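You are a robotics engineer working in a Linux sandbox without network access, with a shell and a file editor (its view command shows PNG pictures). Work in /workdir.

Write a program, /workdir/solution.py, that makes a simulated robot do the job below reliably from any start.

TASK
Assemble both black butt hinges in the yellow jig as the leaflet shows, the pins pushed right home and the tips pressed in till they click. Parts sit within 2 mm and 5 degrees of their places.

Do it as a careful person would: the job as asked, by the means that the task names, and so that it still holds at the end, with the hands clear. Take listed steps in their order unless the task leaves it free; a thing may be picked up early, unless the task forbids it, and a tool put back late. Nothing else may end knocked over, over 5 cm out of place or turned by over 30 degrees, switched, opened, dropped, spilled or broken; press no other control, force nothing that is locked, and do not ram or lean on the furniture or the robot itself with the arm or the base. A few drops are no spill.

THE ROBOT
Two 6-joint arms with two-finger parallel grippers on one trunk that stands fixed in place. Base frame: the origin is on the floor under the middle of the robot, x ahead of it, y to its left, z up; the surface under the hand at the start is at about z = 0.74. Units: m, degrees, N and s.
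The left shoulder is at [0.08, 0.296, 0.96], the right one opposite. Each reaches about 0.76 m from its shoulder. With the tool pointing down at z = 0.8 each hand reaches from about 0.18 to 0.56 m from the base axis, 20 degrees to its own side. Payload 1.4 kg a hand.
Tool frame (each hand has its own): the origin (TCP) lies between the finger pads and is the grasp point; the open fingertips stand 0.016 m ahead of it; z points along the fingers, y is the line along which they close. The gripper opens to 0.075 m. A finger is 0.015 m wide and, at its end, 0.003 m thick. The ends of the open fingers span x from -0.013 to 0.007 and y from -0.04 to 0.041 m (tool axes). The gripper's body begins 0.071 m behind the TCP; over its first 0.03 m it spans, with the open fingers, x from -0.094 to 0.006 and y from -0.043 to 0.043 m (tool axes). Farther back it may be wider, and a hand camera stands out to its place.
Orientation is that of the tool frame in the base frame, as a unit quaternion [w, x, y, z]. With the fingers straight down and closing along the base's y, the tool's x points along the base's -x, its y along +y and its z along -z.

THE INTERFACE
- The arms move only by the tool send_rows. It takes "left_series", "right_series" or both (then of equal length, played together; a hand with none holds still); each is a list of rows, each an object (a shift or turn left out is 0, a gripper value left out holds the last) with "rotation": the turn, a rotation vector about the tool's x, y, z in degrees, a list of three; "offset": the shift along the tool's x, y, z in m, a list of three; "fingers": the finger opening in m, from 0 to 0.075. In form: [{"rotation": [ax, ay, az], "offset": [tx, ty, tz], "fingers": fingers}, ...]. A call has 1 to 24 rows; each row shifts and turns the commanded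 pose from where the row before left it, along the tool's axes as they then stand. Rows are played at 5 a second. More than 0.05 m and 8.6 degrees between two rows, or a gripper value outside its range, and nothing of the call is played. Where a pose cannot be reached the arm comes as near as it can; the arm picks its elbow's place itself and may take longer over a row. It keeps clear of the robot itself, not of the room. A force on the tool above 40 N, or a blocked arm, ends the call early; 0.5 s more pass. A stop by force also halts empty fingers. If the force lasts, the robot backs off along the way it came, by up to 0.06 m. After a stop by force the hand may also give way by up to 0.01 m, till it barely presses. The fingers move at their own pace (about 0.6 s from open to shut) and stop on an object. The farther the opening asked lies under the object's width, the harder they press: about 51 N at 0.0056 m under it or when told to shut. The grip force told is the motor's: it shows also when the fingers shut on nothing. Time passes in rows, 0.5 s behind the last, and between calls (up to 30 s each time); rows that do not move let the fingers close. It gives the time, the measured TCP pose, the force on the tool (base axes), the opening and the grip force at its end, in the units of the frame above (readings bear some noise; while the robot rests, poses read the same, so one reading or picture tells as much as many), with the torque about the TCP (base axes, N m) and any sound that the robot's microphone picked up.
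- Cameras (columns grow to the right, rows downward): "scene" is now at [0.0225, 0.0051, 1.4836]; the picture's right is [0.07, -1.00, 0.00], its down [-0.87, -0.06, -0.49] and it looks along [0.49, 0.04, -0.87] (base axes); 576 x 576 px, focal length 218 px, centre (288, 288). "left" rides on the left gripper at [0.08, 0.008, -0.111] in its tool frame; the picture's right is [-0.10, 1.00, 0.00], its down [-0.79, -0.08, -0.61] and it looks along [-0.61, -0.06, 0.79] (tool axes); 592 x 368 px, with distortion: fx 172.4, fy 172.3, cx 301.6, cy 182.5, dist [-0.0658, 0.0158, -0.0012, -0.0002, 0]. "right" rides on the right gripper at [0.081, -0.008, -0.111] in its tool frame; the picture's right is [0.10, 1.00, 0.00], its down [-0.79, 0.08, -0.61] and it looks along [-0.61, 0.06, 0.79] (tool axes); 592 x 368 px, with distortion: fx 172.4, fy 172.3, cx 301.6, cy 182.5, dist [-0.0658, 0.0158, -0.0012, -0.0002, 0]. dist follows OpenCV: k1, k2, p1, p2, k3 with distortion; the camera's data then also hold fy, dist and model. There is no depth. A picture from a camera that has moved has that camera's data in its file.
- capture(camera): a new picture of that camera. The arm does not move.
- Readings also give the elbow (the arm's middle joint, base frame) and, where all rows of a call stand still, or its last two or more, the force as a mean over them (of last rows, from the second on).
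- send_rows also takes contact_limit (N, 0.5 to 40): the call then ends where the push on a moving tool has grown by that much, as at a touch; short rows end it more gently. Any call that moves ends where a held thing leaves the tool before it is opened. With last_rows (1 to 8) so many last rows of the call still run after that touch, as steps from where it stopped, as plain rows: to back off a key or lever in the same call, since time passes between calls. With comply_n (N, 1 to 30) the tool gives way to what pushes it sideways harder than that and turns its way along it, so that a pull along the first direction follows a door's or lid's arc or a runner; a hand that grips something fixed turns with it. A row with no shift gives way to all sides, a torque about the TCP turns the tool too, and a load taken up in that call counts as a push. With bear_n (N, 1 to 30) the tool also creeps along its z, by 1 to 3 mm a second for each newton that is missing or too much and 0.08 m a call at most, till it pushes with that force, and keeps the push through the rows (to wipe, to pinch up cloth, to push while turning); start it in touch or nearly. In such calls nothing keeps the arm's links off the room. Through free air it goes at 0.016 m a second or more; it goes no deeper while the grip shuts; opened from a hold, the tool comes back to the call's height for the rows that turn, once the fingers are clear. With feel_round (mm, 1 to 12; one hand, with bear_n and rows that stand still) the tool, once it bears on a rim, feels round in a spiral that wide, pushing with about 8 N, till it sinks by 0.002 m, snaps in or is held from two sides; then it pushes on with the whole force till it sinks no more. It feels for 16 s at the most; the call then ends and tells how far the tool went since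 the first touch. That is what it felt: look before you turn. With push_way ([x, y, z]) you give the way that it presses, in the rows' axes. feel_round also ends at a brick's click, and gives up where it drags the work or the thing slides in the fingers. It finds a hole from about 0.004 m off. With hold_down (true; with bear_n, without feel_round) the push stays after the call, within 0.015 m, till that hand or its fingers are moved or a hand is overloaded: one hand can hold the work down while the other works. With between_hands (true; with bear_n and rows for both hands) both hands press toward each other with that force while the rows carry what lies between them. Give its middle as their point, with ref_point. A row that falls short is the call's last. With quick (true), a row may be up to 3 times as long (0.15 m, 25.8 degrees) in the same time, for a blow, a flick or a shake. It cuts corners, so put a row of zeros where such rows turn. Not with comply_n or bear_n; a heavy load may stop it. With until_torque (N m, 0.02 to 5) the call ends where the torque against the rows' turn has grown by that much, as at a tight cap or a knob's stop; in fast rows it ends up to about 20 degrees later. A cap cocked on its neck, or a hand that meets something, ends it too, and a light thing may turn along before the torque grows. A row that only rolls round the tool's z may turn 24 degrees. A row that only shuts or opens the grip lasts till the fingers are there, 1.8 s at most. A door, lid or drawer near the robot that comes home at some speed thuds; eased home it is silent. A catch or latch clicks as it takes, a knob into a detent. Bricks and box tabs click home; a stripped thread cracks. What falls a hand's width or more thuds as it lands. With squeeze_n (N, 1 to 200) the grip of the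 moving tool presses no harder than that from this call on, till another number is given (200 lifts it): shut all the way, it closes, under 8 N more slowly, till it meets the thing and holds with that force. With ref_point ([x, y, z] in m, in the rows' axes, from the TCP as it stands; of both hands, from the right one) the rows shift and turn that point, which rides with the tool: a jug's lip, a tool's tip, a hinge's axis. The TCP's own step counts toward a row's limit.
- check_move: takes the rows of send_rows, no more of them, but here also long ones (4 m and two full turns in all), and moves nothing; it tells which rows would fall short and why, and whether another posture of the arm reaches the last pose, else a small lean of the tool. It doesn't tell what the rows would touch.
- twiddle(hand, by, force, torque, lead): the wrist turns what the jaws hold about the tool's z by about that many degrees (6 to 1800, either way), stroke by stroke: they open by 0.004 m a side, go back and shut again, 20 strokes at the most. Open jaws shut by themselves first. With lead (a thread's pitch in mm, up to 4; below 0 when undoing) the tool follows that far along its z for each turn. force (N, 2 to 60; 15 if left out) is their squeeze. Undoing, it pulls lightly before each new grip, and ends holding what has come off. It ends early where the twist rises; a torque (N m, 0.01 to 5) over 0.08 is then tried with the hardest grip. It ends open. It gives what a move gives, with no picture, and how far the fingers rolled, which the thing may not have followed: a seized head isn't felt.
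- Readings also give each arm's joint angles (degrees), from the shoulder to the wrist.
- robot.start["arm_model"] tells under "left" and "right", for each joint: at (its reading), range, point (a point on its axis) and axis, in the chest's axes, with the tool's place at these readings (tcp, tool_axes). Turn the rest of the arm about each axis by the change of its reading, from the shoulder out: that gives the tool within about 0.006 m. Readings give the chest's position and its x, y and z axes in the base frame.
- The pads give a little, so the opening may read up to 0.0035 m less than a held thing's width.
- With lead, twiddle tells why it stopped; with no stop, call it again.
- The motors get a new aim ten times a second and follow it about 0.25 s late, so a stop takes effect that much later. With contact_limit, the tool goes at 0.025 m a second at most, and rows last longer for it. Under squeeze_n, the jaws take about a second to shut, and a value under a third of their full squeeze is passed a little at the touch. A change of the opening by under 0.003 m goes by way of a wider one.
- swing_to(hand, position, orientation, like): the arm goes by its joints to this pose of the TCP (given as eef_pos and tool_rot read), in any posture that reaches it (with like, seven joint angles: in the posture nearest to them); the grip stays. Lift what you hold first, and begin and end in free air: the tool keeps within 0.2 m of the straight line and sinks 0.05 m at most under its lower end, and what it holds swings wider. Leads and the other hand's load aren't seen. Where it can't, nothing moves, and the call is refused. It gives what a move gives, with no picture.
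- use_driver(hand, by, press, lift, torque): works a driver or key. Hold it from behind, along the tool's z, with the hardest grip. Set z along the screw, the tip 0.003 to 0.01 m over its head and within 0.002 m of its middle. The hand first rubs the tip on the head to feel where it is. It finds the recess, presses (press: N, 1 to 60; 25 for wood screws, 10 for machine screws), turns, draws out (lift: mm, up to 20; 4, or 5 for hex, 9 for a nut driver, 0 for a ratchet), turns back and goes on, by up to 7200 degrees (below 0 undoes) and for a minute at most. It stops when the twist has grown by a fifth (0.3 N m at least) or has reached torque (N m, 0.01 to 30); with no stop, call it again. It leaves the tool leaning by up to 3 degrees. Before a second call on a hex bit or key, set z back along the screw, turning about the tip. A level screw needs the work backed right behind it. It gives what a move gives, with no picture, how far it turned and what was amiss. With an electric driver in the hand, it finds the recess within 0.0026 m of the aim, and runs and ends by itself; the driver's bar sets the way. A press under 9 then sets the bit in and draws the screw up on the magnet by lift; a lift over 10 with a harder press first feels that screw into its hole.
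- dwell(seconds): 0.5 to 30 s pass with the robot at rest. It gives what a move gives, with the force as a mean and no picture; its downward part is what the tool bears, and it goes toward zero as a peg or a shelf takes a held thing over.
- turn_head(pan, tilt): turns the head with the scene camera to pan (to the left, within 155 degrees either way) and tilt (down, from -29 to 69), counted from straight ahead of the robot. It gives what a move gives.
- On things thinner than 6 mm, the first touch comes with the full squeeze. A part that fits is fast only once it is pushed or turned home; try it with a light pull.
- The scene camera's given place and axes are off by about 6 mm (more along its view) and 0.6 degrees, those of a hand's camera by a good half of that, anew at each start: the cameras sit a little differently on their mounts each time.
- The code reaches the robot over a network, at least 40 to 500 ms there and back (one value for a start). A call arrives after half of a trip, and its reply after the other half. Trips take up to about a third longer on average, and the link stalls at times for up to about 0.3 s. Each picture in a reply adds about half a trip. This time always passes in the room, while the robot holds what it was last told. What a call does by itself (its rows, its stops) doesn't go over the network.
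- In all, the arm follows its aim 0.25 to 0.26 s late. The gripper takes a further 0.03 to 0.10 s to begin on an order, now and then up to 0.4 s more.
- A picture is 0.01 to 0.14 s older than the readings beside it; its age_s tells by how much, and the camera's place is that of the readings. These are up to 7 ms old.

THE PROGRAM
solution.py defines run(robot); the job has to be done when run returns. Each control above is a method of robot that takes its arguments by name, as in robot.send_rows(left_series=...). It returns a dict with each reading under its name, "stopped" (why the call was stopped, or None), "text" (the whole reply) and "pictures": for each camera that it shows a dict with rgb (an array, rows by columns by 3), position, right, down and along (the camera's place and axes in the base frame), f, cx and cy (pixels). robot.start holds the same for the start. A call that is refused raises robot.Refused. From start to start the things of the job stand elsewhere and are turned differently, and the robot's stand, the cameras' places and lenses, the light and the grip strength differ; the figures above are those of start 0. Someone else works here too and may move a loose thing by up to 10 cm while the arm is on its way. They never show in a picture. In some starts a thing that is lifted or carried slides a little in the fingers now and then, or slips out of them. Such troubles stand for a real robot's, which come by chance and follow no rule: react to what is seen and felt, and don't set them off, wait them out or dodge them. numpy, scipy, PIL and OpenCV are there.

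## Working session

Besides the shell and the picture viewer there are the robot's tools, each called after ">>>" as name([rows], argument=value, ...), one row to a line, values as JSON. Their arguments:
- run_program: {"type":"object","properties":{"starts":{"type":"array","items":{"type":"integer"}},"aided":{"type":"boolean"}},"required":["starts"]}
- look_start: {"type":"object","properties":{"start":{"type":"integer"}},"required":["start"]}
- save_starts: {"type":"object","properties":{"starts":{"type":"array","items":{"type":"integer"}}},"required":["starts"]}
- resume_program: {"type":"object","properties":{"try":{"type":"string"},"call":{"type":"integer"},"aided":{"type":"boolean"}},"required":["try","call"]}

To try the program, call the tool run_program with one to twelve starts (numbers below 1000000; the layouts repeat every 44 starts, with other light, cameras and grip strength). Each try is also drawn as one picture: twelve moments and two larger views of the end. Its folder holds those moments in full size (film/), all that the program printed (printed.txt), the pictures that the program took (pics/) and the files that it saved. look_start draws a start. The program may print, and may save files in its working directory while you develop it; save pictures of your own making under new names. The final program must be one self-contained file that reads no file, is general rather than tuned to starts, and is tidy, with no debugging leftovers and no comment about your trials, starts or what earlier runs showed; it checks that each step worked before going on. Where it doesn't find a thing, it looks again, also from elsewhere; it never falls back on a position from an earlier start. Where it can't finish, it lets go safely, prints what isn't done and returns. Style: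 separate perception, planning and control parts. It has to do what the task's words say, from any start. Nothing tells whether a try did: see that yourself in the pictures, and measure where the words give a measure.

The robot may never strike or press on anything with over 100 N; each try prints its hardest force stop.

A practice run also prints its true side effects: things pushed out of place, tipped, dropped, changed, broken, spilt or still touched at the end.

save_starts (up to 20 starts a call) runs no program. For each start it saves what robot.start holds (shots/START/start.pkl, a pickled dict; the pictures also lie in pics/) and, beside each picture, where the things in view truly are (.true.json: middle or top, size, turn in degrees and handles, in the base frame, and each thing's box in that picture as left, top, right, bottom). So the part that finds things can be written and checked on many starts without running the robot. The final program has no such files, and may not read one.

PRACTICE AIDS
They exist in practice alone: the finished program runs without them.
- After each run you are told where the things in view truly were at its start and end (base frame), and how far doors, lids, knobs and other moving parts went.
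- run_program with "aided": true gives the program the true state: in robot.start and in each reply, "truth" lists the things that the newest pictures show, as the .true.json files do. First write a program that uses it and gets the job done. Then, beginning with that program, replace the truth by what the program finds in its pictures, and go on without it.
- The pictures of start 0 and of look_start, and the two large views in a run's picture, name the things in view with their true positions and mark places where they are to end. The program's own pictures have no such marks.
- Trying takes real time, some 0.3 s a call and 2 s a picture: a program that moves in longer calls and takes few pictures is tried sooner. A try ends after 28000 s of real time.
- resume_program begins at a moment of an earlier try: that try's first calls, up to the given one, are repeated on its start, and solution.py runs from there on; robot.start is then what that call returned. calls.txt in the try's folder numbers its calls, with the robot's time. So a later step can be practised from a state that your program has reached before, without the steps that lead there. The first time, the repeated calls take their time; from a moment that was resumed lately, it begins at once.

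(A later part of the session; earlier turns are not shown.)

```bash
cd /workdir && cat src/a_base.py src/b_shapes.py
```

```text
"""Assembles two butt hinges in their jig: for each nest two leaves, then the pin, then the tip.

The parts of this file, in order:
  geometry    rigid motions, and the shapes of the jig, the holders, the parts and the hand
  perception  the shapes are searched for in the pictures, and their edges fitted to them
  planning    the arm's kinematics and errors, and the choice of grips and viewpoints
  control     the moves of one arm
  the job     the steps of the leaflet, each with its check
"""
import copy
import itertools

import cv2
import numpy as np
from scipy.linalg import eigvalsh
from scipy.ndimage import zoom
from scipy.optimize import linprog
from scipy.spatial import ConvexHull
from scipy.spatial.transform import Rotation

MM = 0.001
DEG = np.pi / 180
X, Y, Z = np.eye(3)


class Trouble(Exception):
    """A step did not go as planned."""


class Blocked(Trouble):
    """The arm stopped because it could not follow its command."""


# ======================================================================================
# Geometry: rigid motions (4 x 4 matrices; a twist is a shift followed by a rotation vector)
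# ======================================================================================

def unit(v):
    v = np.asarray(v, float)
    return v / np.maximum(np.linalg.norm(v, axis=-1, keepdims=True), 1e-12)


def rot(vector):
    return cv2.Rodrigues(np.asarray(vector, float))[0]


def rot_vector(matrix):
    return Rotation.from_matrix(matrix).as_rotvec()


def pose(position=(0, 0, 0), axes=None):
    out = np.eye(4)
    out[:3, 3] = position
    if axes is not None:
        out[:3, :3] = axes
    return out


def inverse(a):
    return pose(-a[:3, :3].T @ a[:3, 3], a[:3, :3].T)


def apply(a, points):
    return np.asarray(points, float) @ a[:3, :3].T + a[:3, 3]


def shifted(a, shift):
    return pose(a[:3, 3] + shift, a[:3, :3])


def twisted(a, twist):
    """The pose shifted, and turned about its own origin, along the outer axes."""
    return pose(a[:3, 3] + twist[:3], rot(twist[3:]) @ a[:3, :3])


def turned_about(a, point, vector):
    return pose(point, rot(vector)) @ shifted(a, -np.asarray(point))


def twist_between(a, b):
    return np.r_[b[:3, 3] - a[:3, 3], rot_vector(b[:3, :3] @ a[:3, :3].T)]


def heading(a):
    return np.arctan2(a[1, 0], a[0, 0])


def spread(shifts, turns, axes=np.eye(3)):
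    """Root of a twist's covariance, from its deviations in mm and degrees along the given axes."""
    return np.kron(np.eye(2), axes) * np.r_[np.ones(3) * shifts * MM, np.ones(3) * turns * DEG]


# ======================================================================================
# Geometry: the shapes, made of convex pieces (sizes in mm; a hinge's axis runs along y)
# ======================================================================================

TABLE_Z = 0.74
TABLE, YELLOW, SHADED, MIRRORED, STEEL, BLACK, WOOD, BRASS, HIDDEN = range(9)

KNUCKLE_RADIUS = 6.5 * MM
KNUCKLE_PITCH = 20.25 * MM
HINGE_HALF_LENGTH = 50 * MM
PLATE_THICKNESS = 3 * MM
HEAD_LENGTH = 16.5 * MM
PIN_LENGTH = 92 * MM
STEM_LENGTH = 6.5 * MM
NESTS = np.array([(55, 0, 30.5), (-65, 0, 30.5)]) * MM      # hinge axes in the jig, far nest first

# A finger's outline as its camera sees it, in tool axes; y counts outward from the gap.
FINGER_OUTLINE = np.array([(-36.9, 1.25, -20), (-6.3, -0.25, 13.85), (5.15, 0.15, 15.8), (5.9, 2.75, 16),
                           (6.15, 7.6, -11.7), (6.55, 22.35, -48)]) * MM


class Solid:
    """A convex piece of a body, in one paint."""

    def __init__(self, corners, paint):
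        self.corners, self.paint = np.asarray(corners, float) * MM, paint
        hull = ConvexHull(self.corners)
        keys = np.round(hull.equations * [1, 1, 1, 10], 4) + 0.0
        _, first, face = np.unique(keys, axis=0, return_index=True, return_inverse=True)
        face = face.ravel()
        self.planes, self.volume = hull.equations[first], hull.volume
        edges = np.array([(*np.delete(hull.simplices[i], k), face[i], face[j])
                          for i, around in enumerate(hull.neighbors) for k, j in enumerate(around)
                          if face[i] < face[j]])
        self.ends, self.faces = edges[:, :2], edges[:, 2:]
        self.centre = (self.corners.min(0) + self.corners.max(0)) / 2
        self.radius = np.linalg.norm(self.corners - self.centre, axis=1).max()

    def hit(self, eyes, rays):
        """Which rays meet the solid, how far from their eyes, and the normals of the faces met."""
        to_centre = self.centre - eyes
        along = np.sum(rays * to_centre, axis=1)
        near = np.flatnonzero((np.sum(to_centre ** 2, axis=1) - along ** 2 < self.radius ** 2)
                              & (along > -self.radius))
        slope = rays[near] @ self.planes[:, :3].T
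        slope[slope == 0] = 1e-12
        reach = -self.heights(eyes[near] if len(eyes) > 1 else eyes) / slope
        enter = np.where(slope < 0, reach, 0)
        met = enter.max(axis=1) < np.where(slope > 0, reach, np.inf).min(axis=1)
        return near[met], enter[met].max(axis=1), self.planes[enter[met].argmax(axis=1), :3]

    def heights(self, points):
        """How far the points lie outside each face."""
        return points @ self.planes[:, :3].T + self.planes[:, 3]


class Body:
    """A rigid thing and where it is thought to be."""

    def __init__(self, name, shape, place):
        self.name, self.shape, self.pose = name, shape, place

    def at(self, place):
        return Body(self.name, self.shape, place)

    def corners(self):
        return apply(self.pose, np.concatenate([solid.corners for solid in self.shape]))

    def centre(self):
        """The centre of mass."""
        return apply(self.pose, np.average([solid.centre for solid in self.shape], axis=0,
                                           weights=[solid.volume for solid in self.shape]))

    def distances(self, points):
        """About how far the points lie from the body; below zero inside it."""
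        own = apply(inverse(self.pose), points)
        return np.min([solid.heights(own).max(axis=1) for solid in self.shape], axis=0)


def cast(eyes, rays, bodies):
    """Depth, paint and normal of what each ray meets first; the table lies behind all."""
    eyes = np.atleast_2d(eyes)
    depth = np.where(rays[:, 2] < 0, (TABLE_Z - eyes[:, 2]) / np.minimum(rays[:, 2], -1e-9), np.inf)
    paint, normals = np.full(len(rays), TABLE), np.tile(Z, (len(rays), 1))
    for body in bodies:
        own_eyes, own_rays = apply(inverse(body.pose), eyes), rays @ body.pose[:3, :3]
        for solid in body.shape:
            met, reach, faces = solid.hit(own_eyes, own_rays)
            front = reach < depth[met]
            met = met[front]
            depth[met], paint[met], normals[met] = reach[front], solid.paint, faces[front] @ body.pose[:3, :3].T
    return depth, paint, normals


def render(eye, rays, bodies):
    """Depth and look along each ray: upright yellow faces lie in shade, and steel mirrors the yellow."""
    depth, paint, normals = cast(eye, rays, bodies)
    paint[(paint == YELLOW) & (normals[:, 2] < 0.5)] = SHADED
    steel = np.flatnonzero((paint == STEEL) & (normals[:, 2] < 0.9))
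    if len(steel):
        rays, normals = rays[steel], normals[steel]
        bounced = rays - 2 * normals * np.sum(rays * normals, axis=1, keepdims=True)
        beyond = cast(eye + rays * depth[steel, None] + 0.01 * MM * normals, bounced, bodies)[1]
        paint[steel[beyond == YELLOW]] = MIRRORED
    return depth, paint


def box(xs, ys, zs, paint):
    return Solid(list(itertools.product(xs, ys, zs)), paint)


def round_piece(profile, paint):
    """A piece turned about y, from (y, radius) pairs."""
    angles = (np.arange(20) + 0.5) * np.pi / 10
    return Solid([(1.006 * r * np.cos(a), y, 1.006 * r * np.sin(a)) for y, r in profile for a in angles], paint)


def bolt(x, y, radius, zs, sides):
    angles = np.arange(sides) * 2 * np.pi / sides
    return Solid([(x + radius * np.cos(a), y + radius * np.sin(a), z) for z in zs for a in angles], BLACK)


def board(half_x, half_y):
    """The wooden foot of a holder, screwed down at two corners."""
    return [box((-half_x, half_x), (-half_y, half_y), (0, 7.45), WOOD),
            *(bolt(s * (half_x - 7.5), -s * (half_y - 7.6), 4.4, (7.45, 8.45), 12) for s in (-1, 1))]


def slab(middle, half, zs):
    """A yellow block with bevelled top edges."""
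    return Solid([(*(middle + corner * (np.array(half) - inset)), z)
                  for corner in np.array([(1, 1), (1, -1), (-1, 1), (-1, -1)])
                  for inset, z in ((0, zs[0]), (0, zs[1] - 0.6), (0.6, zs[1]))], YELLOW)


def jig_shape():
    def wall(foot, top, flare):
        return [(0, foot), (0, top - 4.3), (flare, top), (7.3, top), (7.3, foot)]

    shape = [slab((0, 0), (119.9, 85.85), (1.6, 8))]
    shape += [bolt(x, y, 6.2, (8, 13), 6) for x in (-108.6, 108.6) for y in (-74.8, 74.8)]
    for middle, side in itertools.product((60.1, -59.9), (-1, 1)):
        shape.append(slab((middle, side * 33.7), (48.85, 16.2), (8, 24)))
        for end, inner in ((1, 16), (-1, 26.2)):
            shape.append(Solid([(middle + end * (41.7 + out), side * y, z)
                                for out, z in wall(24, 31, 2.35) for y in (18.9, 49.5)], STEEL))
            shape.append(Solid([(middle + end * x, side * (50.75 + out), z)
                                for out, z in wall(8, 32.15, 2.7) for x in (inner, 49)], STEEL))
    return shape


def tray_shape():
    return board(84.7, 134.5) + [box((-71.5, 66), (middle + side * 18.8, middle + side * 44.2), (7.45, 18), WOOD)
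                                 for middle in (-67, 67) for side in (-1, 1)]


def pin_rack_shape():
    return board(44.7, 65.7) + [box((x - 4, x + 4), (y - 4, y + 4), (7.45, 21.3), WOOD)
                                for x in (-24, 24) for y in (-30, 38)]


def tip_rack_shape():
    return board(21.6, 54.7) + [box((-4, 4), (y - 7, y + 7), (7.45, 17), WOOD) for y in (-28, 28)]


def leaf_shape(width, knuckles):
    """The plate, which runs to x = width, then the knuckles, then the webs that join them."""
    inner, spans = np.copysign(7.8, width), [(20.3 * k - 9.35, 20.3 * k + 9.35) for k in knuckles]
    return [box((inner, width), (-50, 50), (-6.5, -3.35), BLACK),
            *(round_piece([(y, 6.15) for y in span], BLACK) for span in spans),
            *(box((0, inner), span, (-6.5, -3.35), BLACK) for span in spans)]


def button_shape(way, length, taper):
    """A pin or a tip: its origin is at the shoulder, and its shank runs the given way along y."""
    return [round_piece([(0, 6.4), (-way * 12.4, 6.4), (-way * 15, 5.2), (-way * 16.2, 2.6)], BRASS),
            round_piece([(0, 2.8), (way * (length - taper), 2.8), (way * length, 1.3)], BRASS)]


def hand_shape(gap, margin=0.0):
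    """The fingers and the gripper's body, grown by a margin."""
    def section(z, back, inner, outer, side):
        return [(x, side * (gap / 2 / MM + y), z) for x in (back - 1.4 * margin, 6.1 + margin)
                for y in (inner - margin, outer + margin)]

    levels = [(16 + margin, -4.4, 0, 2.8), (-11.7, -29.4, 0.9, 7.6), (-66, -78, 2.5, 30)]
    fingers = [Solid(section(*low, side) + section(*high, side), HIDDEN)
               for side in (-1, 1) for low, high in zip(levels, levels[1:])]
    half = gap / 2 / MM + 30 + margin
    return fingers + [box((-100, 7 + margin), (-half, half), (-80, -65 + margin), HIDDEN),
                      box((-100, 10 + margin), (-37 - margin, 37 + margin), (-200, -72 + margin), HIDDEN)]


JIG, TRAY, PIN_RACK, TIP_RACK = "jig", "leaf tray", "pin rack", "tip rack"
LEAF3, LEAF2, PIN, TIP = "three-knuckle leaf", "two-knuckle leaf", "pin", "tip"
SHADE = "shade under the knuckles"
SHAPES = {JIG: jig_shape(), TRAY: tray_shape(), PIN_RACK: pin_rack_shape(), TIP_RACK: tip_rack_shape(),
          LEAF3: leaf_shape(46.2, (-2, 0, 2)), LEAF2: leaf_shape(-35.65, (-1, 1)),
          PIN: button_shape(1, 91.7, 5), TIP: button_shape(-1, 6, 2.3),
          SHADE: [box((-9, 9), (-50, 50), (-6.6, -6.3), HIDDEN)]}
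LEAVES = (LEAF3, LEAF2)

# The screw holes of a leaf, the two next to its knuckles first.
SCREW_HOLES = {name: np.array([(inner, 13.1, -4.3), (inner, -13.1, -4.3), (outer, 39.1, -4.3), (outer, -39.1, -4.3)]) * MM
               for name, inner, outer in ((LEAF3, 30.2, 37.1), (LEAF2, -19.8, -26.5))}

# Each kind of part has a holder, with two slots.
HOLDERS = {LEAF3: TRAY, LEAF2: TRAY, PIN: PIN_RACK, TIP: TIP_RACK}
SLOTS = {LEAF3: [(21.8, -67, 24.5), (21.8, 67, 24.5)], LEAF2: [(-25.5, -67, 24.5), (-25.5, 67, 24.5)],
         PIN: [(-24, -40, 24.3), (24, -40, 24.3)], TIP: [(0, -35, 23.3), (0, 21, 23.3)]}

# The space behind the jig, where the leaflet leans back; the hands keep out of it.
LEAFLET_SPACE = [Solid([(x, y, z) for z in (0, 270) for x in (125 + 0.3 * z, 450) for y in (-350, 350)], HIDDEN)]


def body_of(name, place):
    return Body(name, SHAPES[name], place)


def underside(name):
    """Points on which a part can rest, in its own axes."""
    corners = np.concatenate([solid.corners for solid in SHAPES[name]])
    low, high = corners.min(axis=0) + 0.3 * MM, corners.max(axis=0) - 0.3 * MM
    xs = np.linspace(low[0], high[0], 12) if name in LEAVES else [0]
    below = np.array([(x, y, -0.02) for x in xs for y in np.linspace(low[1], high[1], 30)])
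    depth = cast(below, np.tile(Z, (len(below), 1)), [body_of(name, pose())])[0]
    return (below + depth[:, None].clip(0, 1) * Z)[depth < 1]


UNDERSIDES = {name: underside(name) for name in HOLDERS}


def rested(name, place, scene):
    """The part at that spot, lowered and tilted till it rests on what lies under it."""
    body = body_of(name, place)
    roll = 0.25 if name in LEAVES else 0
    for _ in range(4):
        points, centre = apply(body.pose, UNDERSIDES[name]), body.centre()
        gaps = cast(points + 0.1 * Z, np.tile(-Z, (len(points), 1)), scene)[0] - 0.1
        axes = unit(body.pose[:3, :2].T * [1, 1, 0])
        rises = np.column_stack([np.ones(len(points)), *(np.cross(axis, points - centre)[:, 2] for axis in axes)])
        move = linprog([1, 0, 0], -rises, gaps, bounds=[(None, None), (-0.25, 0.25), (-roll, roll)]).x
        body.pose = shifted(turned_about(body.pose, centre, move[1:] @ axes), move[0] * Z)
        if np.abs(move[1:]).max() < 0.5 * DEG:
            break
    return body
```

```bash
cd /workdir && cat src/c_vision.py src/d_fit.py
```

```text
# ======================================================================================
# Perception: pictures, and the edges of the known shapes in them
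# ======================================================================================

# Lightness and warmth of each paint, against the table's.
PAINT_LOOK = np.array([(0, 0), (0.03, 0.66), (-0.07, 0.73), (-0.02, 0.48), (0.04, 0.02), (-0.15, -0.03), (0, 0.33),
                       (0.06, 0.6), (0, 0)])
YELLOWNESS = (0.5, 0.5, -1)     # weights of red, green and blue


class Picture:
    """A picture with its lens; pose is the camera's place, first as read and then as fitted."""

    def __init__(self, shot):
        self.focal = np.array([shot["f"], shot.get("fy", shot["f"])], float)
        self.centre = np.array([shot["cx"], shot["cy"]], float) - 0.5
        self.dist = np.array(shot.get("dist", np.zeros(5)), float)
        axes = Rotation.from_matrix(np.column_stack([shot["right"], shot["down"], shot["along"]])).as_matrix()
        self.pose = pose(shot["position"], axes)
        self.rgb = balance(np.asarray(shot["rgb"], np.float32))
        self.size = np.array(self.rgb.shape[1::-1])
        self.look = appearance(cv2.GaussianBlur(self.rgb, (0, 0), 0.6))

    def project(self, points):
        local = (points - self.pose[:3, 3]) @ self.pose[:3, :3]
        flat = np.clip(local[..., :2] / np.maximum(local[..., 2:], 1e-3), -3, 3)
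        x, y = flat[..., 0], flat[..., 1]
        k1, k2, p1, p2, k3 = self.dist
        r2 = x * x + y * y
        radial = 1 + r2 * (k1 + r2 * (k2 + r2 * k3))
        bent = np.stack([x * radial + 2 * p1 * x * y + p2 * (r2 + 2 * x * x),
                         y * radial + 2 * p2 * x * y + p1 * (r2 + 2 * y * y)], -1)
        return bent * self.focal + self.centre

    def rays(self, pixels):
        flat = (np.asarray(pixels, float).reshape(-1, 1, 2) - self.centre) / self.focal
        if len(flat):
            flat = cv2.undistortPointsIter(flat, np.eye(3), self.dist, None, None, (cv2.TERM_CRITERIA_COUNT, 12, 0))
        return unit(np.c_[flat[:, 0], np.ones(len(flat))]) @ self.pose[:3, :3].T

    def on_level(self, pixels, height):
        rays, eye = self.rays(pixels), self.pose[:3, 3]
        return eye + rays * ((height - eye[2]) / np.minimum(rays[:, 2], -1e-3))[:, None]

    def shows(self, pixels, margin=3):
        return np.all((pixels > margin) & (pixels < self.size - 1 - margin), axis=-1)


def balance(rgb):
    """Takes out the colour cast; most of what the cameras see is grey."""
    pixels = rgb[::4, ::4].reshape(-1, 3)
    pixels = pixels[(pixels.min(axis=1) > 35) & (pixels.max(axis=1) < 235)]
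    tints = pixels / pixels.mean(axis=1, keepdims=True)
    grey = tints[np.abs(tints - 1).max(axis=1, initial=0) < 0.2]
    return rgb / np.median(grey, axis=0) if len(grey) > 50 else rgb


def appearance(rgb):
    """Lightness and warmth (yellow against blue) of each pixel; warmth hardly changes in shadow."""
    warm = (0.65 * rgb[..., 0] + 0.35 * rgb[..., 1]) + 8
    return np.stack([0.25 * np.log(warm), 1 - (rgb[..., 2] + 8) / warm], -1).astype(np.float32)


def sample(image, pixels):
    pixels = pixels.astype(np.float32)
    return cv2.remap(image, pixels[..., 0], pixels[..., 1], cv2.INTER_CUBIC, borderMode=cv2.BORDER_REPLICATE)


def profiles(image, pixels, across, offsets):
    """The image along a short line across each edge point, smoothed a little along the edge."""
    spots = pixels[:, None] + across[:, None] * offsets[:, None]
    along = (across[:, ::-1] * [1, -1])[:, None]
    return sum(sample(image, spots + k * along) for k in (-1, 0, 1)) / 3


def edge_offsets(rgb, pixels, across):
    """How far across from each point the colour is halfway between the edge's two sides."""
    offsets = np.arange(-2.5, 2.6, 0.25)
    colours = profiles(rgb, pixels, across, offsets)
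    colours = colours - 0.6 * colours.mean(axis=2, keepdims=True)
    change = unit(colours[:, -4] - colours[:, 3])
    middles = offsets[1:] - 0.125
    slope = np.maximum(np.einsum("nkc,nc->nk", np.diff(colours, axis=1), change), 0)
    slope = slope ** 2 * np.exp(-0.5 * (middles / 2.0) ** 2) + 1e-9
    return slope @ middles / slope.sum(axis=1)


def edge_slopes(picture, points, across, pivot):
    """Pixels that edge points move across their edges, for a twist about a pivot."""
    pixels = picture.project(points)
    by_shift = np.stack([np.sum((picture.project(points + 1e-5 * axis) - pixels) * across, axis=1)
                         for axis in np.eye(3)], 1) / 1e-5
    return np.c_[by_shift, np.cross(points - pivot, by_shift)]


class Outline:
    """Points on those edges of a body where the picture should change from one paint to another."""

    def __init__(self, picture, body, scene, spacing=3.0):
        eye = picture.pose[:3, 3]
        own_eye = apply(inverse(body.pose), eye)
        segments = []
        for solid in body.shape:
            front = (solid.heights(own_eye) > 0)[solid.faces]
            shown = front.any(axis=1) if solid.paint in (YELLOW, STEEL) else front[:, 0] != front[:, 1]
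            segments.append(solid.corners[solid.ends[shown]])
        segments = np.concatenate(segments)
        ends = picture.project(apply(body.pose, segments))
        length = np.minimum(np.linalg.norm(ends[:, 1] - ends[:, 0], axis=1), 600)
        count = np.maximum(np.round(length / spacing), 1).astype(int)
        which = np.repeat(np.arange(len(count)), count)
        share = (np.arange(len(which)) - np.repeat(np.cumsum(count) - count, count) + 0.5) / count[which]
        run = segments[which, 1] - segments[which, 0]
        points = segments[which, 0] + share[:, None] * run
        placed = apply(body.pose, points)
        pixels = picture.project(placed)
        along = unit(picture.project(apply(body.pose, points + 1e-4 * unit(run))) - pixels)
        across = along[:, ::-1] * [1, -1]
        keep = np.flatnonzero(picture.shows(pixels) & ((placed - eye) @ picture.pose[:3, 2] > 0.02))

        sides = pixels[keep, None] + across[keep, None] * np.array([-1.5, -0.3, 0.3, 1.5])[:, None]
        depth, paint = render(eye, picture.rays(sides), scene)
        depth, paint = depth.reshape(-1, 4), paint.reshape(-1, 4)
        step = PAINT_LOOK[paint[:, 2]] - PAINT_LOOK[paint[:, 1]]
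        good = ((depth[:, 1:3].max(axis=1) > np.linalg.norm(placed[keep] - eye, axis=1) - 2.5 * MM)
                & (paint[:, 0] == paint[:, 1]) & (paint[:, 2] == paint[:, 3])
                & (np.linalg.norm(step, axis=1) > 0.05) & np.all(paint != HIDDEN, axis=1))
        keep = keep[good]
        self.body, self.points, self.across = body, points[keep], across[keep]
        self.step, self.paints = step[good], paint[good, 1:3]
        self.weight = np.minimum(length / count / spacing, 1)[which][keep]

    def pixels(self, picture):
        return picture.project(apply(self.body.pose, self.points))

    def response(self, picture, reach):
        """How well the picture steps in the expected way, at half pixels across each edge point."""
        offsets = np.arange(-reach - 1, reach + 1.1, 0.5)
        look = profiles(picture.look, self.pixels(picture), self.across, offsets)
        slope = np.einsum("nkc,nc->nk", look[:, 4:] - look[:, :-4], self.step)
        return offsets[2:-2], slope / np.sum(self.step ** 2, axis=1, keepdims=True)

    def match(self, picture, reach):
        """Finds the edge next to each point; sets where it lies and how clear it is."""
        self.found = self.pixels(picture)
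        self.clear = np.zeros(len(self.points))
        if not len(self.points):
            return
        offsets, response = self.response(picture, reach)
        middle = response[:, 1:-1]
        peaks = np.where((middle >= response[:, :-2]) & (middle > response[:, 2:]), middle, 0)
        best = np.argmax(np.minimum(peaks, 0.6) * np.exp(-0.5 * (offsets[1:-1] / reach) ** 2), axis=1)
        self.clear = np.clip((peaks[np.arange(len(best)), best] - 0.08) / 0.25, 0, 1)
        found = self.found + self.across * offsets[1:-1][best, None]
        self.found = found + self.across * edge_offsets(picture.rgb, found, self.across)[:, None]

    def misses(self, picture):
        return np.sum((self.found - self.pixels(picture)) * self.across, axis=1)

    def gradient(self, picture, pivot):
        return edge_slopes(picture, apply(self.body.pose, self.points), self.across, pivot)

    def confirmed(self, picture):
        """The share of the outline that the picture confirms, in the directions in which it is least and most."""
        good = self.clear * (np.abs(self.misses(picture)) < 1.0)
        weighted = self.across.T * self.weight
        return eigvalsh((weighted * good) @ self.across + 0.4 * np.eye(2), weighted @ self.across + np.eye(2))


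# ======================================================================================
# Perception: fitting the camera's pose and the parts' poses to a picture
# ======================================================================================

class Unknown:
    """A body whose pose a fit may change, by a twist about a pivot with a known spread."""

    def __init__(self, body, root, pivot=None, held=False):
        self.body, self.root, self.held = body, root, held
        self.mean = body.pose
        self.pivot = body.pose[:3, 3] if pivot is None else pivot
        self.steps = np.zeros(6)

    def motion(self):
        twist = self.root @ self.steps
        return shifted(turned_about(pose(), self.pivot, twist[3:]), twist[:3])


def lying(body, shift=1.5, turn=1.5):
    """A thing at rest that may have moved by about so many mm and degrees; a tilted one may also sink or rock."""
    if body.pose[2, 2] > np.cos(1 * DEG):
        return Unknown(body, spread(np.array([shift, shift, 0.05]), np.array([0.03, 0.03, turn])))
    return Unknown(body, spread(np.array([shift, shift, 0.6 * shift]),
                                np.array([turn, turn if body.name in LEAVES else 0.01, turn]), body.pose[:3, :3]),
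                   body.centre())


def in_hand(part, tool, doubt):
    """A held part may have slid and swivelled between the pads."""
    across, along = tool[:3, 1], part.pose[:3, 1]
    axes = np.column_stack([across, along, np.cross(across, along)])
    pivot = part.pose[:3, 3] + along * ((apply(tool, (0, 0, 12 * MM)) - part.pose[:3, 3]) @ along)
    turns = {PIN: (0.3, 0.01, 0.5), TIP: (1.0, 0.01, 0.5)}.get(part.name, (2.0 * doubt, 2.0 * doubt, 0.5))
    return Unknown(part, spread(np.array([0.3, 1.2 * doubt, 1.2 * doubt]), np.array(turns), axes), pivot, held=True)


class View:
    """One picture, with the hand (or head) that took it."""

    def __init__(self, picture, carrier, mount, scene, unknowns):
        self.picture, self.carrier, self.mount = picture, carrier, mount
        self.scene = scene + [carrier.body]
        self.unknowns, self.outlines = unknowns, {}
        self.covariance = carrier.root @ carrier.root.T
        self.update()

    def update(self):
        carried = self.carrier.motion()
        self.carrier.body.pose = carried @ self.carrier.mean
        self.picture.pose = self.carrier.body.pose @ self.mount
        for unknown in self.unknowns:
            unknown.body.pose = (carried if unknown.held else pose()) @ unknown.motion() @ unknown.mean

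    def slopes(self, outline, unknown):
        """Pixels that the outline moves across itself for each step of an unknown."""
        pivot = apply(unknown.body.pose @ inverse(unknown.mean), unknown.pivot)
        slopes = outline.gradient(self.picture, pivot) @ unknown.root
        return -slopes if unknown is self.carrier else slopes

    def search(self, unknown, bodies):
        """Tries many poses of an unknown, so that the fit begins at the right edges."""
        outlines = [Outline(self.picture, body, self.scene, 4.0) for body in bodies]
        outlines = [outline for outline in outlines if len(outline.points)]
        if not outlines:
            return
        slopes = np.concatenate([self.slopes(outline, unknown) for outline in outlines])
        blur = np.percentile(np.linalg.norm(slopes, axis=1), 80)
        if blur < 0.8:
            return
        reach = int(min(4 * blur + 2, 45))
        response = np.concatenate([np.clip(outline.response(self.picture, reach)[1], 0, 0.5) * outline.weight[:, None]
                                   for outline in outlines]).astype(np.float32)
        random = np.random.default_rng(len(slopes))
        mean, scatter = np.zeros(6), 1.5 * np.eye(6)
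        for width in np.geomspace(np.clip(0.6 * blur, 1.2, 6), 1.2, 5):
            smooth = np.pad(cv2.GaussianBlur(response, (0, 0), sigmaX=width, sigmaY=0.01), ((0, 0), (1, 1)))
            trials = random.multivariate_normal(mean, scatter, 1500)
            cells = np.clip((2 * (trials @ slopes.T + reach) + 1.5).astype(int), 0, smooth.shape[1] - 1)
            scores = (smooth[np.arange(len(slopes)), cells].sum(axis=1)
                      - 0.1 * np.sum((trials + unknown.steps) ** 2, axis=1))
            best = trials[np.argsort(-scores)[:50]]
            mean, scatter = best.mean(axis=0), 1.5 * np.cov(best.T)
        unknown.steps = unknown.steps + best[0]
        self.update()

    def refine(self, bodies, reaches):
        """Least squares on the edges of the bodies, for the camera and all unknowns together."""
        unknowns = [self.carrier] + self.unknowns
        for reach in reaches:
            self.outlines = {body: Outline(self.picture, body, self.scene) for body in bodies}
            for outline in self.outlines.values():
                outline.match(self.picture, reach)
            for _ in range(3):
                normal = np.eye(6 * len(unknowns))
                pull = -np.concatenate([unknown.steps for unknown in unknowns])
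                for body, outline in self.outlines.items():
                    own = [unknown for unknown in unknowns if unknown.body is body]
                    moving = own if own and own[0].held else own + [self.carrier]
                    rows = np.hstack([self.slopes(outline, unknown) if unknown in moving
                                      else np.zeros((len(outline.points), 6)) for unknown in unknowns])
                    misses = outline.misses(self.picture)
                    weights = outline.weight * outline.clear / ((0.3 * reach) ** 2 + misses ** 2)
                    normal += rows.T @ (rows * weights[:, None])
                    pull += rows.T @ (weights * misses)
                for unknown, step in zip(unknowns, np.linalg.solve(normal, pull).reshape(-1, 6)):
                    unknown.steps = unknown.steps + step
                self.update()
            self.covariance = self.carrier.root @ np.linalg.inv(normal)[:6, :6] @ self.carrier.root.T

    def register(self, bodies):
        """Finds the camera's pose from bodies whose poses are known; tells how well the picture agrees."""
        self.search(self.carrier, bodies)
        self.refine(bodies, (4, 3, 2))
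        sizes = [self.size(body) for body in bodies]
        return np.average([self.support(body) for body in bodies], weights=sizes) if sum(sizes) > 20 else 1

    def fit(self, anchors=()):
        """Finds the unknowns, and refines the camera's pose on the anchors."""
        for unknown in self.unknowns:
            self.search(unknown, [unknown.body])
        self.refine([*anchors, *(unknown.body for unknown in self.unknowns)], (3, 2, 2))
        return self

    def with_part(self, body, shift, turn):
        """The view, its camera taken as known, with one more body fitted into it."""
        steady = Unknown(self.carrier.body, np.zeros((6, 6)))
        return View(self.picture, steady, self.mount, self.scene[:-1] + [body], [lying(body, shift, turn)]).fit()

    def support(self, body):
        return self.outlines[body].confirmed(self.picture)[0]

    def size(self, body):
        """How much of the body's outline the picture should show."""
        return self.outlines[body].weight.sum()


def with_point_seen(view, pin):
    """A held pin's pose, swivelled about its head if the shank clearly ends elsewhere in the picture."""
    picture, hand = view.picture, view.carrier.body
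    head, across = apply(pin.pose, -HEAD_LENGTH / 2 * Y), hand.pose[:3, 1] * np.sign(hand.pose[:3, 1] @ pin.pose[:3, 0])
    angles = np.arange(-8, 8.1, 0.25) * DEG
    poses = [turned_about(pin.pose, head, angle * across) for angle in angles]
    ends = np.array([apply(place, PIN_LENGTH * Y) + 2.4 * MM * Z for place in poses])
    hidden = cast(picture.pose[:3, 3], unit(ends - picture.pose[:3, 3]), [hand])[1] == HIDDEN
    look = sample(picture.look, picture.project(ends)[None])[0] * [2, 1]
    change = np.linalg.norm(look[4:] - look[:-4], axis=1)
    peaks = 2 + np.flatnonzero((change[:-1] > 0.12) & (change[:-1] >= change[1:]) & ~hidden[4:-1])
    return poses[peaks[0]] if len(peaks) and abs(angles[peaks[0]]) > 1.2 * DEG else pin.pose


def hole_offsets(picture, leaf):
    """How far from their places the jig's yellow shows through a leaf's screw holes; infinite where it does not."""
    steps = np.arange(-4.5, 4.6, 0.25) * MM
    patch = np.stack(np.broadcast_arrays(steps[:, None], steps, 0), -1)
    offsets = []
    for hole in SCREW_HOLES[leaf.name]:
        yellow = sample(picture.rgb, picture.project(apply(leaf.pose, hole + patch))) @ YELLOWNESS
        yellow = cv2.GaussianBlur(yellow - np.median(yellow), (0, 0), 2)
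        peak = yellow.max()
        offsets.append(patch[yellow > 0.5 * peak].mean(axis=0) if peak > 3 + 3 * np.median(np.abs(yellow))
                       else np.full(3, np.inf))
    return np.array(offsets)


def head_gap(picture, seat, outward):
    """How far from its seat a head begins: there the hinge's top turns from black to brass."""
    toward = unit(np.cross(np.cross(outward, picture.pose[:3, 3] - seat), outward))
    ring = np.array([rot(angle * outward) @ toward for angle in np.linspace(-40, 40, 11) * DEG]) * KNUCKLE_RADIUS
    along = np.arange(-30, 25, 0.25) * MM
    colours = sample(picture.rgb, picture.project(seat + along[:, None, None] * outward + ring)).mean(axis=1)
    warm = np.convolve(appearance(colours)[:, 1] > 0.3, np.ones(20), "valid")[10:] == 20
    if not warm.any():
        raise Trouble("the hinge's end is not to be seen")
    around = slice(np.argmax(warm), np.argmax(warm) + 21)
    yellow = np.maximum.accumulate(colours[around] @ YELLOWNESS)
    return np.interp((yellow[0] + yellow[-1]) / 2, yellow, along[around])


def calibrate(mount, shots):
    """Where a camera truly sits on its hand, from the fingers' outline in (picture, gap) pairs."""
    shares = np.concatenate([k + (np.arange(count) + 0.5) / count for k, count in enumerate((16, 3, 2, 8, 12))])

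    def outline(gap, ahead=0.0):
        one = np.stack([np.interp(shares + ahead, np.arange(6), column) for column in FINGER_OUTLINE.T], 1)
        return np.r_[one + gap / 2 * Y, (one + gap / 2 * Y) * [1, -1, 1]]

    shifts = np.array(list(itertools.product(np.arange(-12, 12.1, 1.2), repeat=3))) * MM
    scores = -0.05 * np.sum((shifts / (4 * MM)) ** 2, axis=1)
    for picture, gap in shots:
        picture.pose = mount
        light = np.log(picture.rgb + 10)
        edges = np.linalg.norm(np.dstack([cv2.Sobel(light, -1, *way) / 8 for way in ((1, 0), (0, 1))]), axis=2)
        edges = cv2.GaussianBlur(np.minimum(edges, 0.1), (0, 0), 0.8)
        scores = scores + sample(edges, picture.project(outline(gap) - shifts[:, None])).sum(axis=1)

    root = spread(3.5, 0.35)
    steps = np.linalg.solve(root, np.r_[shifts[np.argmax(scores)], 0, 0, 0])
    confirmed = []
    for reach in (3, 2, 2, 1.5, 1.5):
        normal, pull, confirmed = np.eye(6), -steps, []
        for picture, gap in shots:
            picture.pose = twisted(mount, root @ steps)
            points = outline(gap)
            pixels = picture.project(points)
            across = unit(picture.project(outline(gap, 0.01)) - pixels)[:, ::-1] * [1, -1]
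            offsets = np.arange(-reach - 0.75, reach + 0.8, 0.25)
            light = np.log(np.maximum(profiles(picture.rgb, pixels, across, offsets), 0) + 10)
            contrast, offsets = np.linalg.norm(light[:, 6:] - light[:, :-6], axis=2), offsets[3:-3]
            best = np.argmax(np.minimum(contrast, 0.3 + 0.05 * contrast) * np.exp(-0.5 * (offsets / reach) ** 2), axis=1)
            misses = offsets[best] + edge_offsets(picture.rgb, pixels + across * offsets[best, None], across)
            clear = np.clip((contrast[np.arange(len(best)), best] - 0.08) / 0.2, 0, 1)
            rows = -edge_slopes(picture, points, across, picture.pose[:3, 3]) @ root
            weights = clear / ((0.25 * reach) ** 2 + misses ** 2)
            normal += rows.T @ (rows * weights[:, None])
            pull = pull + rows.T @ (weights * misses)
            confirmed.append(clear * (np.abs(misses) < 0.6))
        steps = steps + np.linalg.solve(normal, pull)
    if np.max(confirmed, axis=0).mean() < 0.6:
        raise Trouble("a hand camera does not show its fingers clearly")
    return twisted(mount, root @ steps)


# ======================================================================================
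# Perception: searching a picture for a kind of thing
# ======================================================================================

def ramp(value, low, high):
    return np.clip((value - low) / (high - low), 0, 1)


def evidence(picture, paint):
    """For each pixel, how much it looks like the paint."""
    light, warmth = picture.look[..., 0], picture.look[..., 1]
    if paint == WOOD:
        return ramp(warmth, 0.05, 0.15) * ramp(warmth, 0.6, 0.5)
    if paint == BLACK:
        around = cv2.morphologyEx(cv2.medianBlur(light, 5), cv2.MORPH_CLOSE, np.ones((91, 91), np.uint8))
        return ramp(around - light, 0.03, 0.1) * ramp(warmth, 0.2, 0.08)
    gleam = ramp(light - cv2.blur(light, (25, 25)), 0.05, 0.1) * ramp(warmth, 0.1, 0.2) if paint == BRASS else 0
    return np.maximum(ramp(warmth, 0.42, 0.55), gleam)


def top_view(shape, turn, cell, size):
    image = np.zeros((size, size), np.uint8)
    for solid in shape:
        corners = (solid.corners @ rot(turn * Z).T)[:, :2] / cell + size // 2
        cv2.fillConvexPoly(image, cv2.convexHull(np.round(16 * corners[:, ::-1]).astype(np.int32)), 255, cv2.LINE_AA, 4)
    return image.astype(np.float32) / 255


def likely_places(picture, field, shape, level, middle, span, turns, cell, count):
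    """Poses at which the shape, seen from above, covers the most evidence and has the least around it."""
    steps = np.arange(-span, span, cell)
    grid = np.stack(np.broadcast_arrays(middle[0] + steps[:, None], middle[1] + steps, level), -1)
    pixels = picture.project(grid)
    flat = sample(field.astype(np.float32), pixels) * picture.shows(pixels, 0)
    extent = np.abs(np.concatenate([solid.corners for solid in shape])[:, :2]).max(axis=0)
    size = 2 * int(np.linalg.norm(extent) / cell) + 11
    scores = []
    for turn in turns:
        inside = top_view(shape, turn, cell, size)
        ring = cv2.dilate(inside, np.ones((7, 7), np.uint8)) - inside
        scores.append(cv2.filter2D(flat, -1, inside / inside.sum() - 0.7 * ring / ring.sum(),
                                   borderType=cv2.BORDER_CONSTANT))
    scores, best_turn = np.max(scores, axis=0), np.argmax(scores, axis=0)
    places = []
    for _ in range(count):
        at = np.unravel_index(np.argmax(scores), scores.shape)
        if scores[at] < 0.15:
            break
        places.append(pose(grid[at], rot(turns[best_turn[at]] * Z)))
        scores[np.linalg.norm(grid - grid[at], axis=-1) < 6 * cell] = 0
    return places


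def find_fixtures(picture):
    """The jig and the three holders, from a picture of the head camera."""
    fixtures = {}
    head = Unknown(Body("head", [], picture.pose), np.zeros((6, 6)))
    rows, columns = np.indices(picture.rgb.shape[:2])
    ground = picture.on_level(np.c_[columns.ravel(), rows.ravel()], TABLE_Z + 7 * MM)
    free = np.ones(rows.shape, bool)
    for name, paint in ((JIG, YELLOW), (TRAY, WOOD), (PIN_RACK, WOOD), (TIP_RACK, WOOD)):
        found = []
        for place in likely_places(picture, evidence(picture, paint) * free, SHAPES[name][:1], TABLE_Z + 10 * MM,
                                   (0.4, 0.0), 0.7, np.arange(-30, 31, 5) * DEG, 4 * MM, 5):
            body = body_of(name, shifted(place, -10 * MM * Z))
            view = View(picture, head, pose(), [*fixtures.values(), body], [lying(body, 6, 3)]).fit()
            apart = all(other.distances(body.corners()).min() > 10 * MM for other in fixtures.values())
            if apart and view.support(body) > 0.33:
                found.append((view.support(body) * view.size(body), body))
        if not found:
            raise Trouble(f"the {name} is not to be seen")
        body = fixtures[name] = max(found, key=lambda pair: pair[0])[1]
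        for known in (body, Body("leaflet", LEAFLET_SPACE, fixtures[JIG].pose)):
            free &= (known.distances(ground) > 25 * MM).reshape(free.shape)
    return fixtures


def resting_choices(picture, guess, scene):
    """The ways in which a part can rest so that the picture shows it where the guess lies."""
    seen, choices = picture.project(guess.centre()), []
    for level in TABLE_Z + np.array([22, 5, 13, 30, 38]) * MM:
        body = rested(guess.name, shifted(guess.pose, picture.on_level(seen, level)[0] - guess.centre()), scene)
        if abs(body.centre()[2] - level) < 6 * MM:
            body.pose = shifted(body.pose, picture.on_level(seen, body.centre()[2])[0] - body.centre())
            if all(np.abs(body.corners() - other.corners()).max() > 3 * MM for other in choices):
                choices.append(body)
    return choices


class PartSearch:
    """Looks for loose parts of one paint in a view whose camera is registered."""

    def __init__(self, view, paint):
        self.view, self.picture, self.scene = view, view.picture, view.scene[:-1]
        rows, columns = np.mgrid[1:self.picture.size[1]:3, 1:self.picture.size[0]:3]
        paints = cast(self.picture.pose[:3, 3], self.picture.rays(np.c_[columns.ravel(), rows.ravel()]), view.scene)[1]
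        alike = np.isin(paints, (HIDDEN, BLACK) if paint == BLACK else (HIDDEN, YELLOW, BRASS)).reshape(rows.shape)
        alike = cv2.resize(alike.astype(np.uint8), tuple(self.picture.size), interpolation=cv2.INTER_NEAREST)
        self.open = cv2.dilate(alike, np.ones((3, 3), np.uint8)) == 0
        self.field = evidence(self.picture, paint) * self.open

    def silhouette(self, body):
        mask = np.zeros(self.field.shape, np.uint8)
        for solid in body.shape:
            pixels = self.picture.project(apply(body.pose, solid.corners))
            cv2.fillConvexPoly(mask, cv2.convexHull(np.round(16 * pixels).astype(np.int32)), 1, cv2.LINE_8, 4)
        return mask > 0

    def merit(self, body, shift, turn):
        """Fits a part into the view; tells how much its edges and its area speak for it, or against it."""
        trial = self.view.with_part(body, shift, turn * (3 if body.name == TIP else 1))
        area = self.silhouette(body) & self.open
        edges = trial.outlines[body].confirmed(self.picture) @ (0.7, 0.3)
        return (trial.size(body) * (edges + self.field[area].sum() / max(area.sum(), 1) - 1.05)
                - 0.5 * np.sum(trial.unknowns[0].steps ** 2))

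    def candidates(self, names, middle, expected):
        """The (merit, part) pairs that may explain the picture; the expected parts are favoured."""
        trials = [(body.at(body.pose), slack) for body in expected for slack in (0.4, 2)]
        found = [(1.5 * self.merit(body, slack, 0.75 * slack), body) for body, slack in trials]
        for name in names:
            for place in likely_places(self.picture, self.field, SHAPES[name], TABLE_Z + 20 * MM, middle, 0.22,
                                       np.arange(0, 360, 6) * DEG, 2 * MM, 6):
                for body in resting_choices(self.picture, body_of(name, place), self.scene):
                    found.append((self.merit(body, 3.5, 4), body))
                    body = rested(name, body.pose, self.scene)
                    found.append((self.merit(body, 1.5, 2), body))
        return [(merit, body) for merit, body in found if merit > 0]

    def best(self, candidates):
        """The best of the candidates, without those that would cover the same pixels."""
        parts, taken = [], np.zeros(self.field.shape, bool)
        for merit, body in sorted(candidates, key=lambda pair: -pair[0]):
            area = self.silhouette(body)
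            if merit > (12 if body.name in LEAVES else 1) and taken[area].mean() < 0.25:
                parts.append(body)
                taken |= area
        return parts
```

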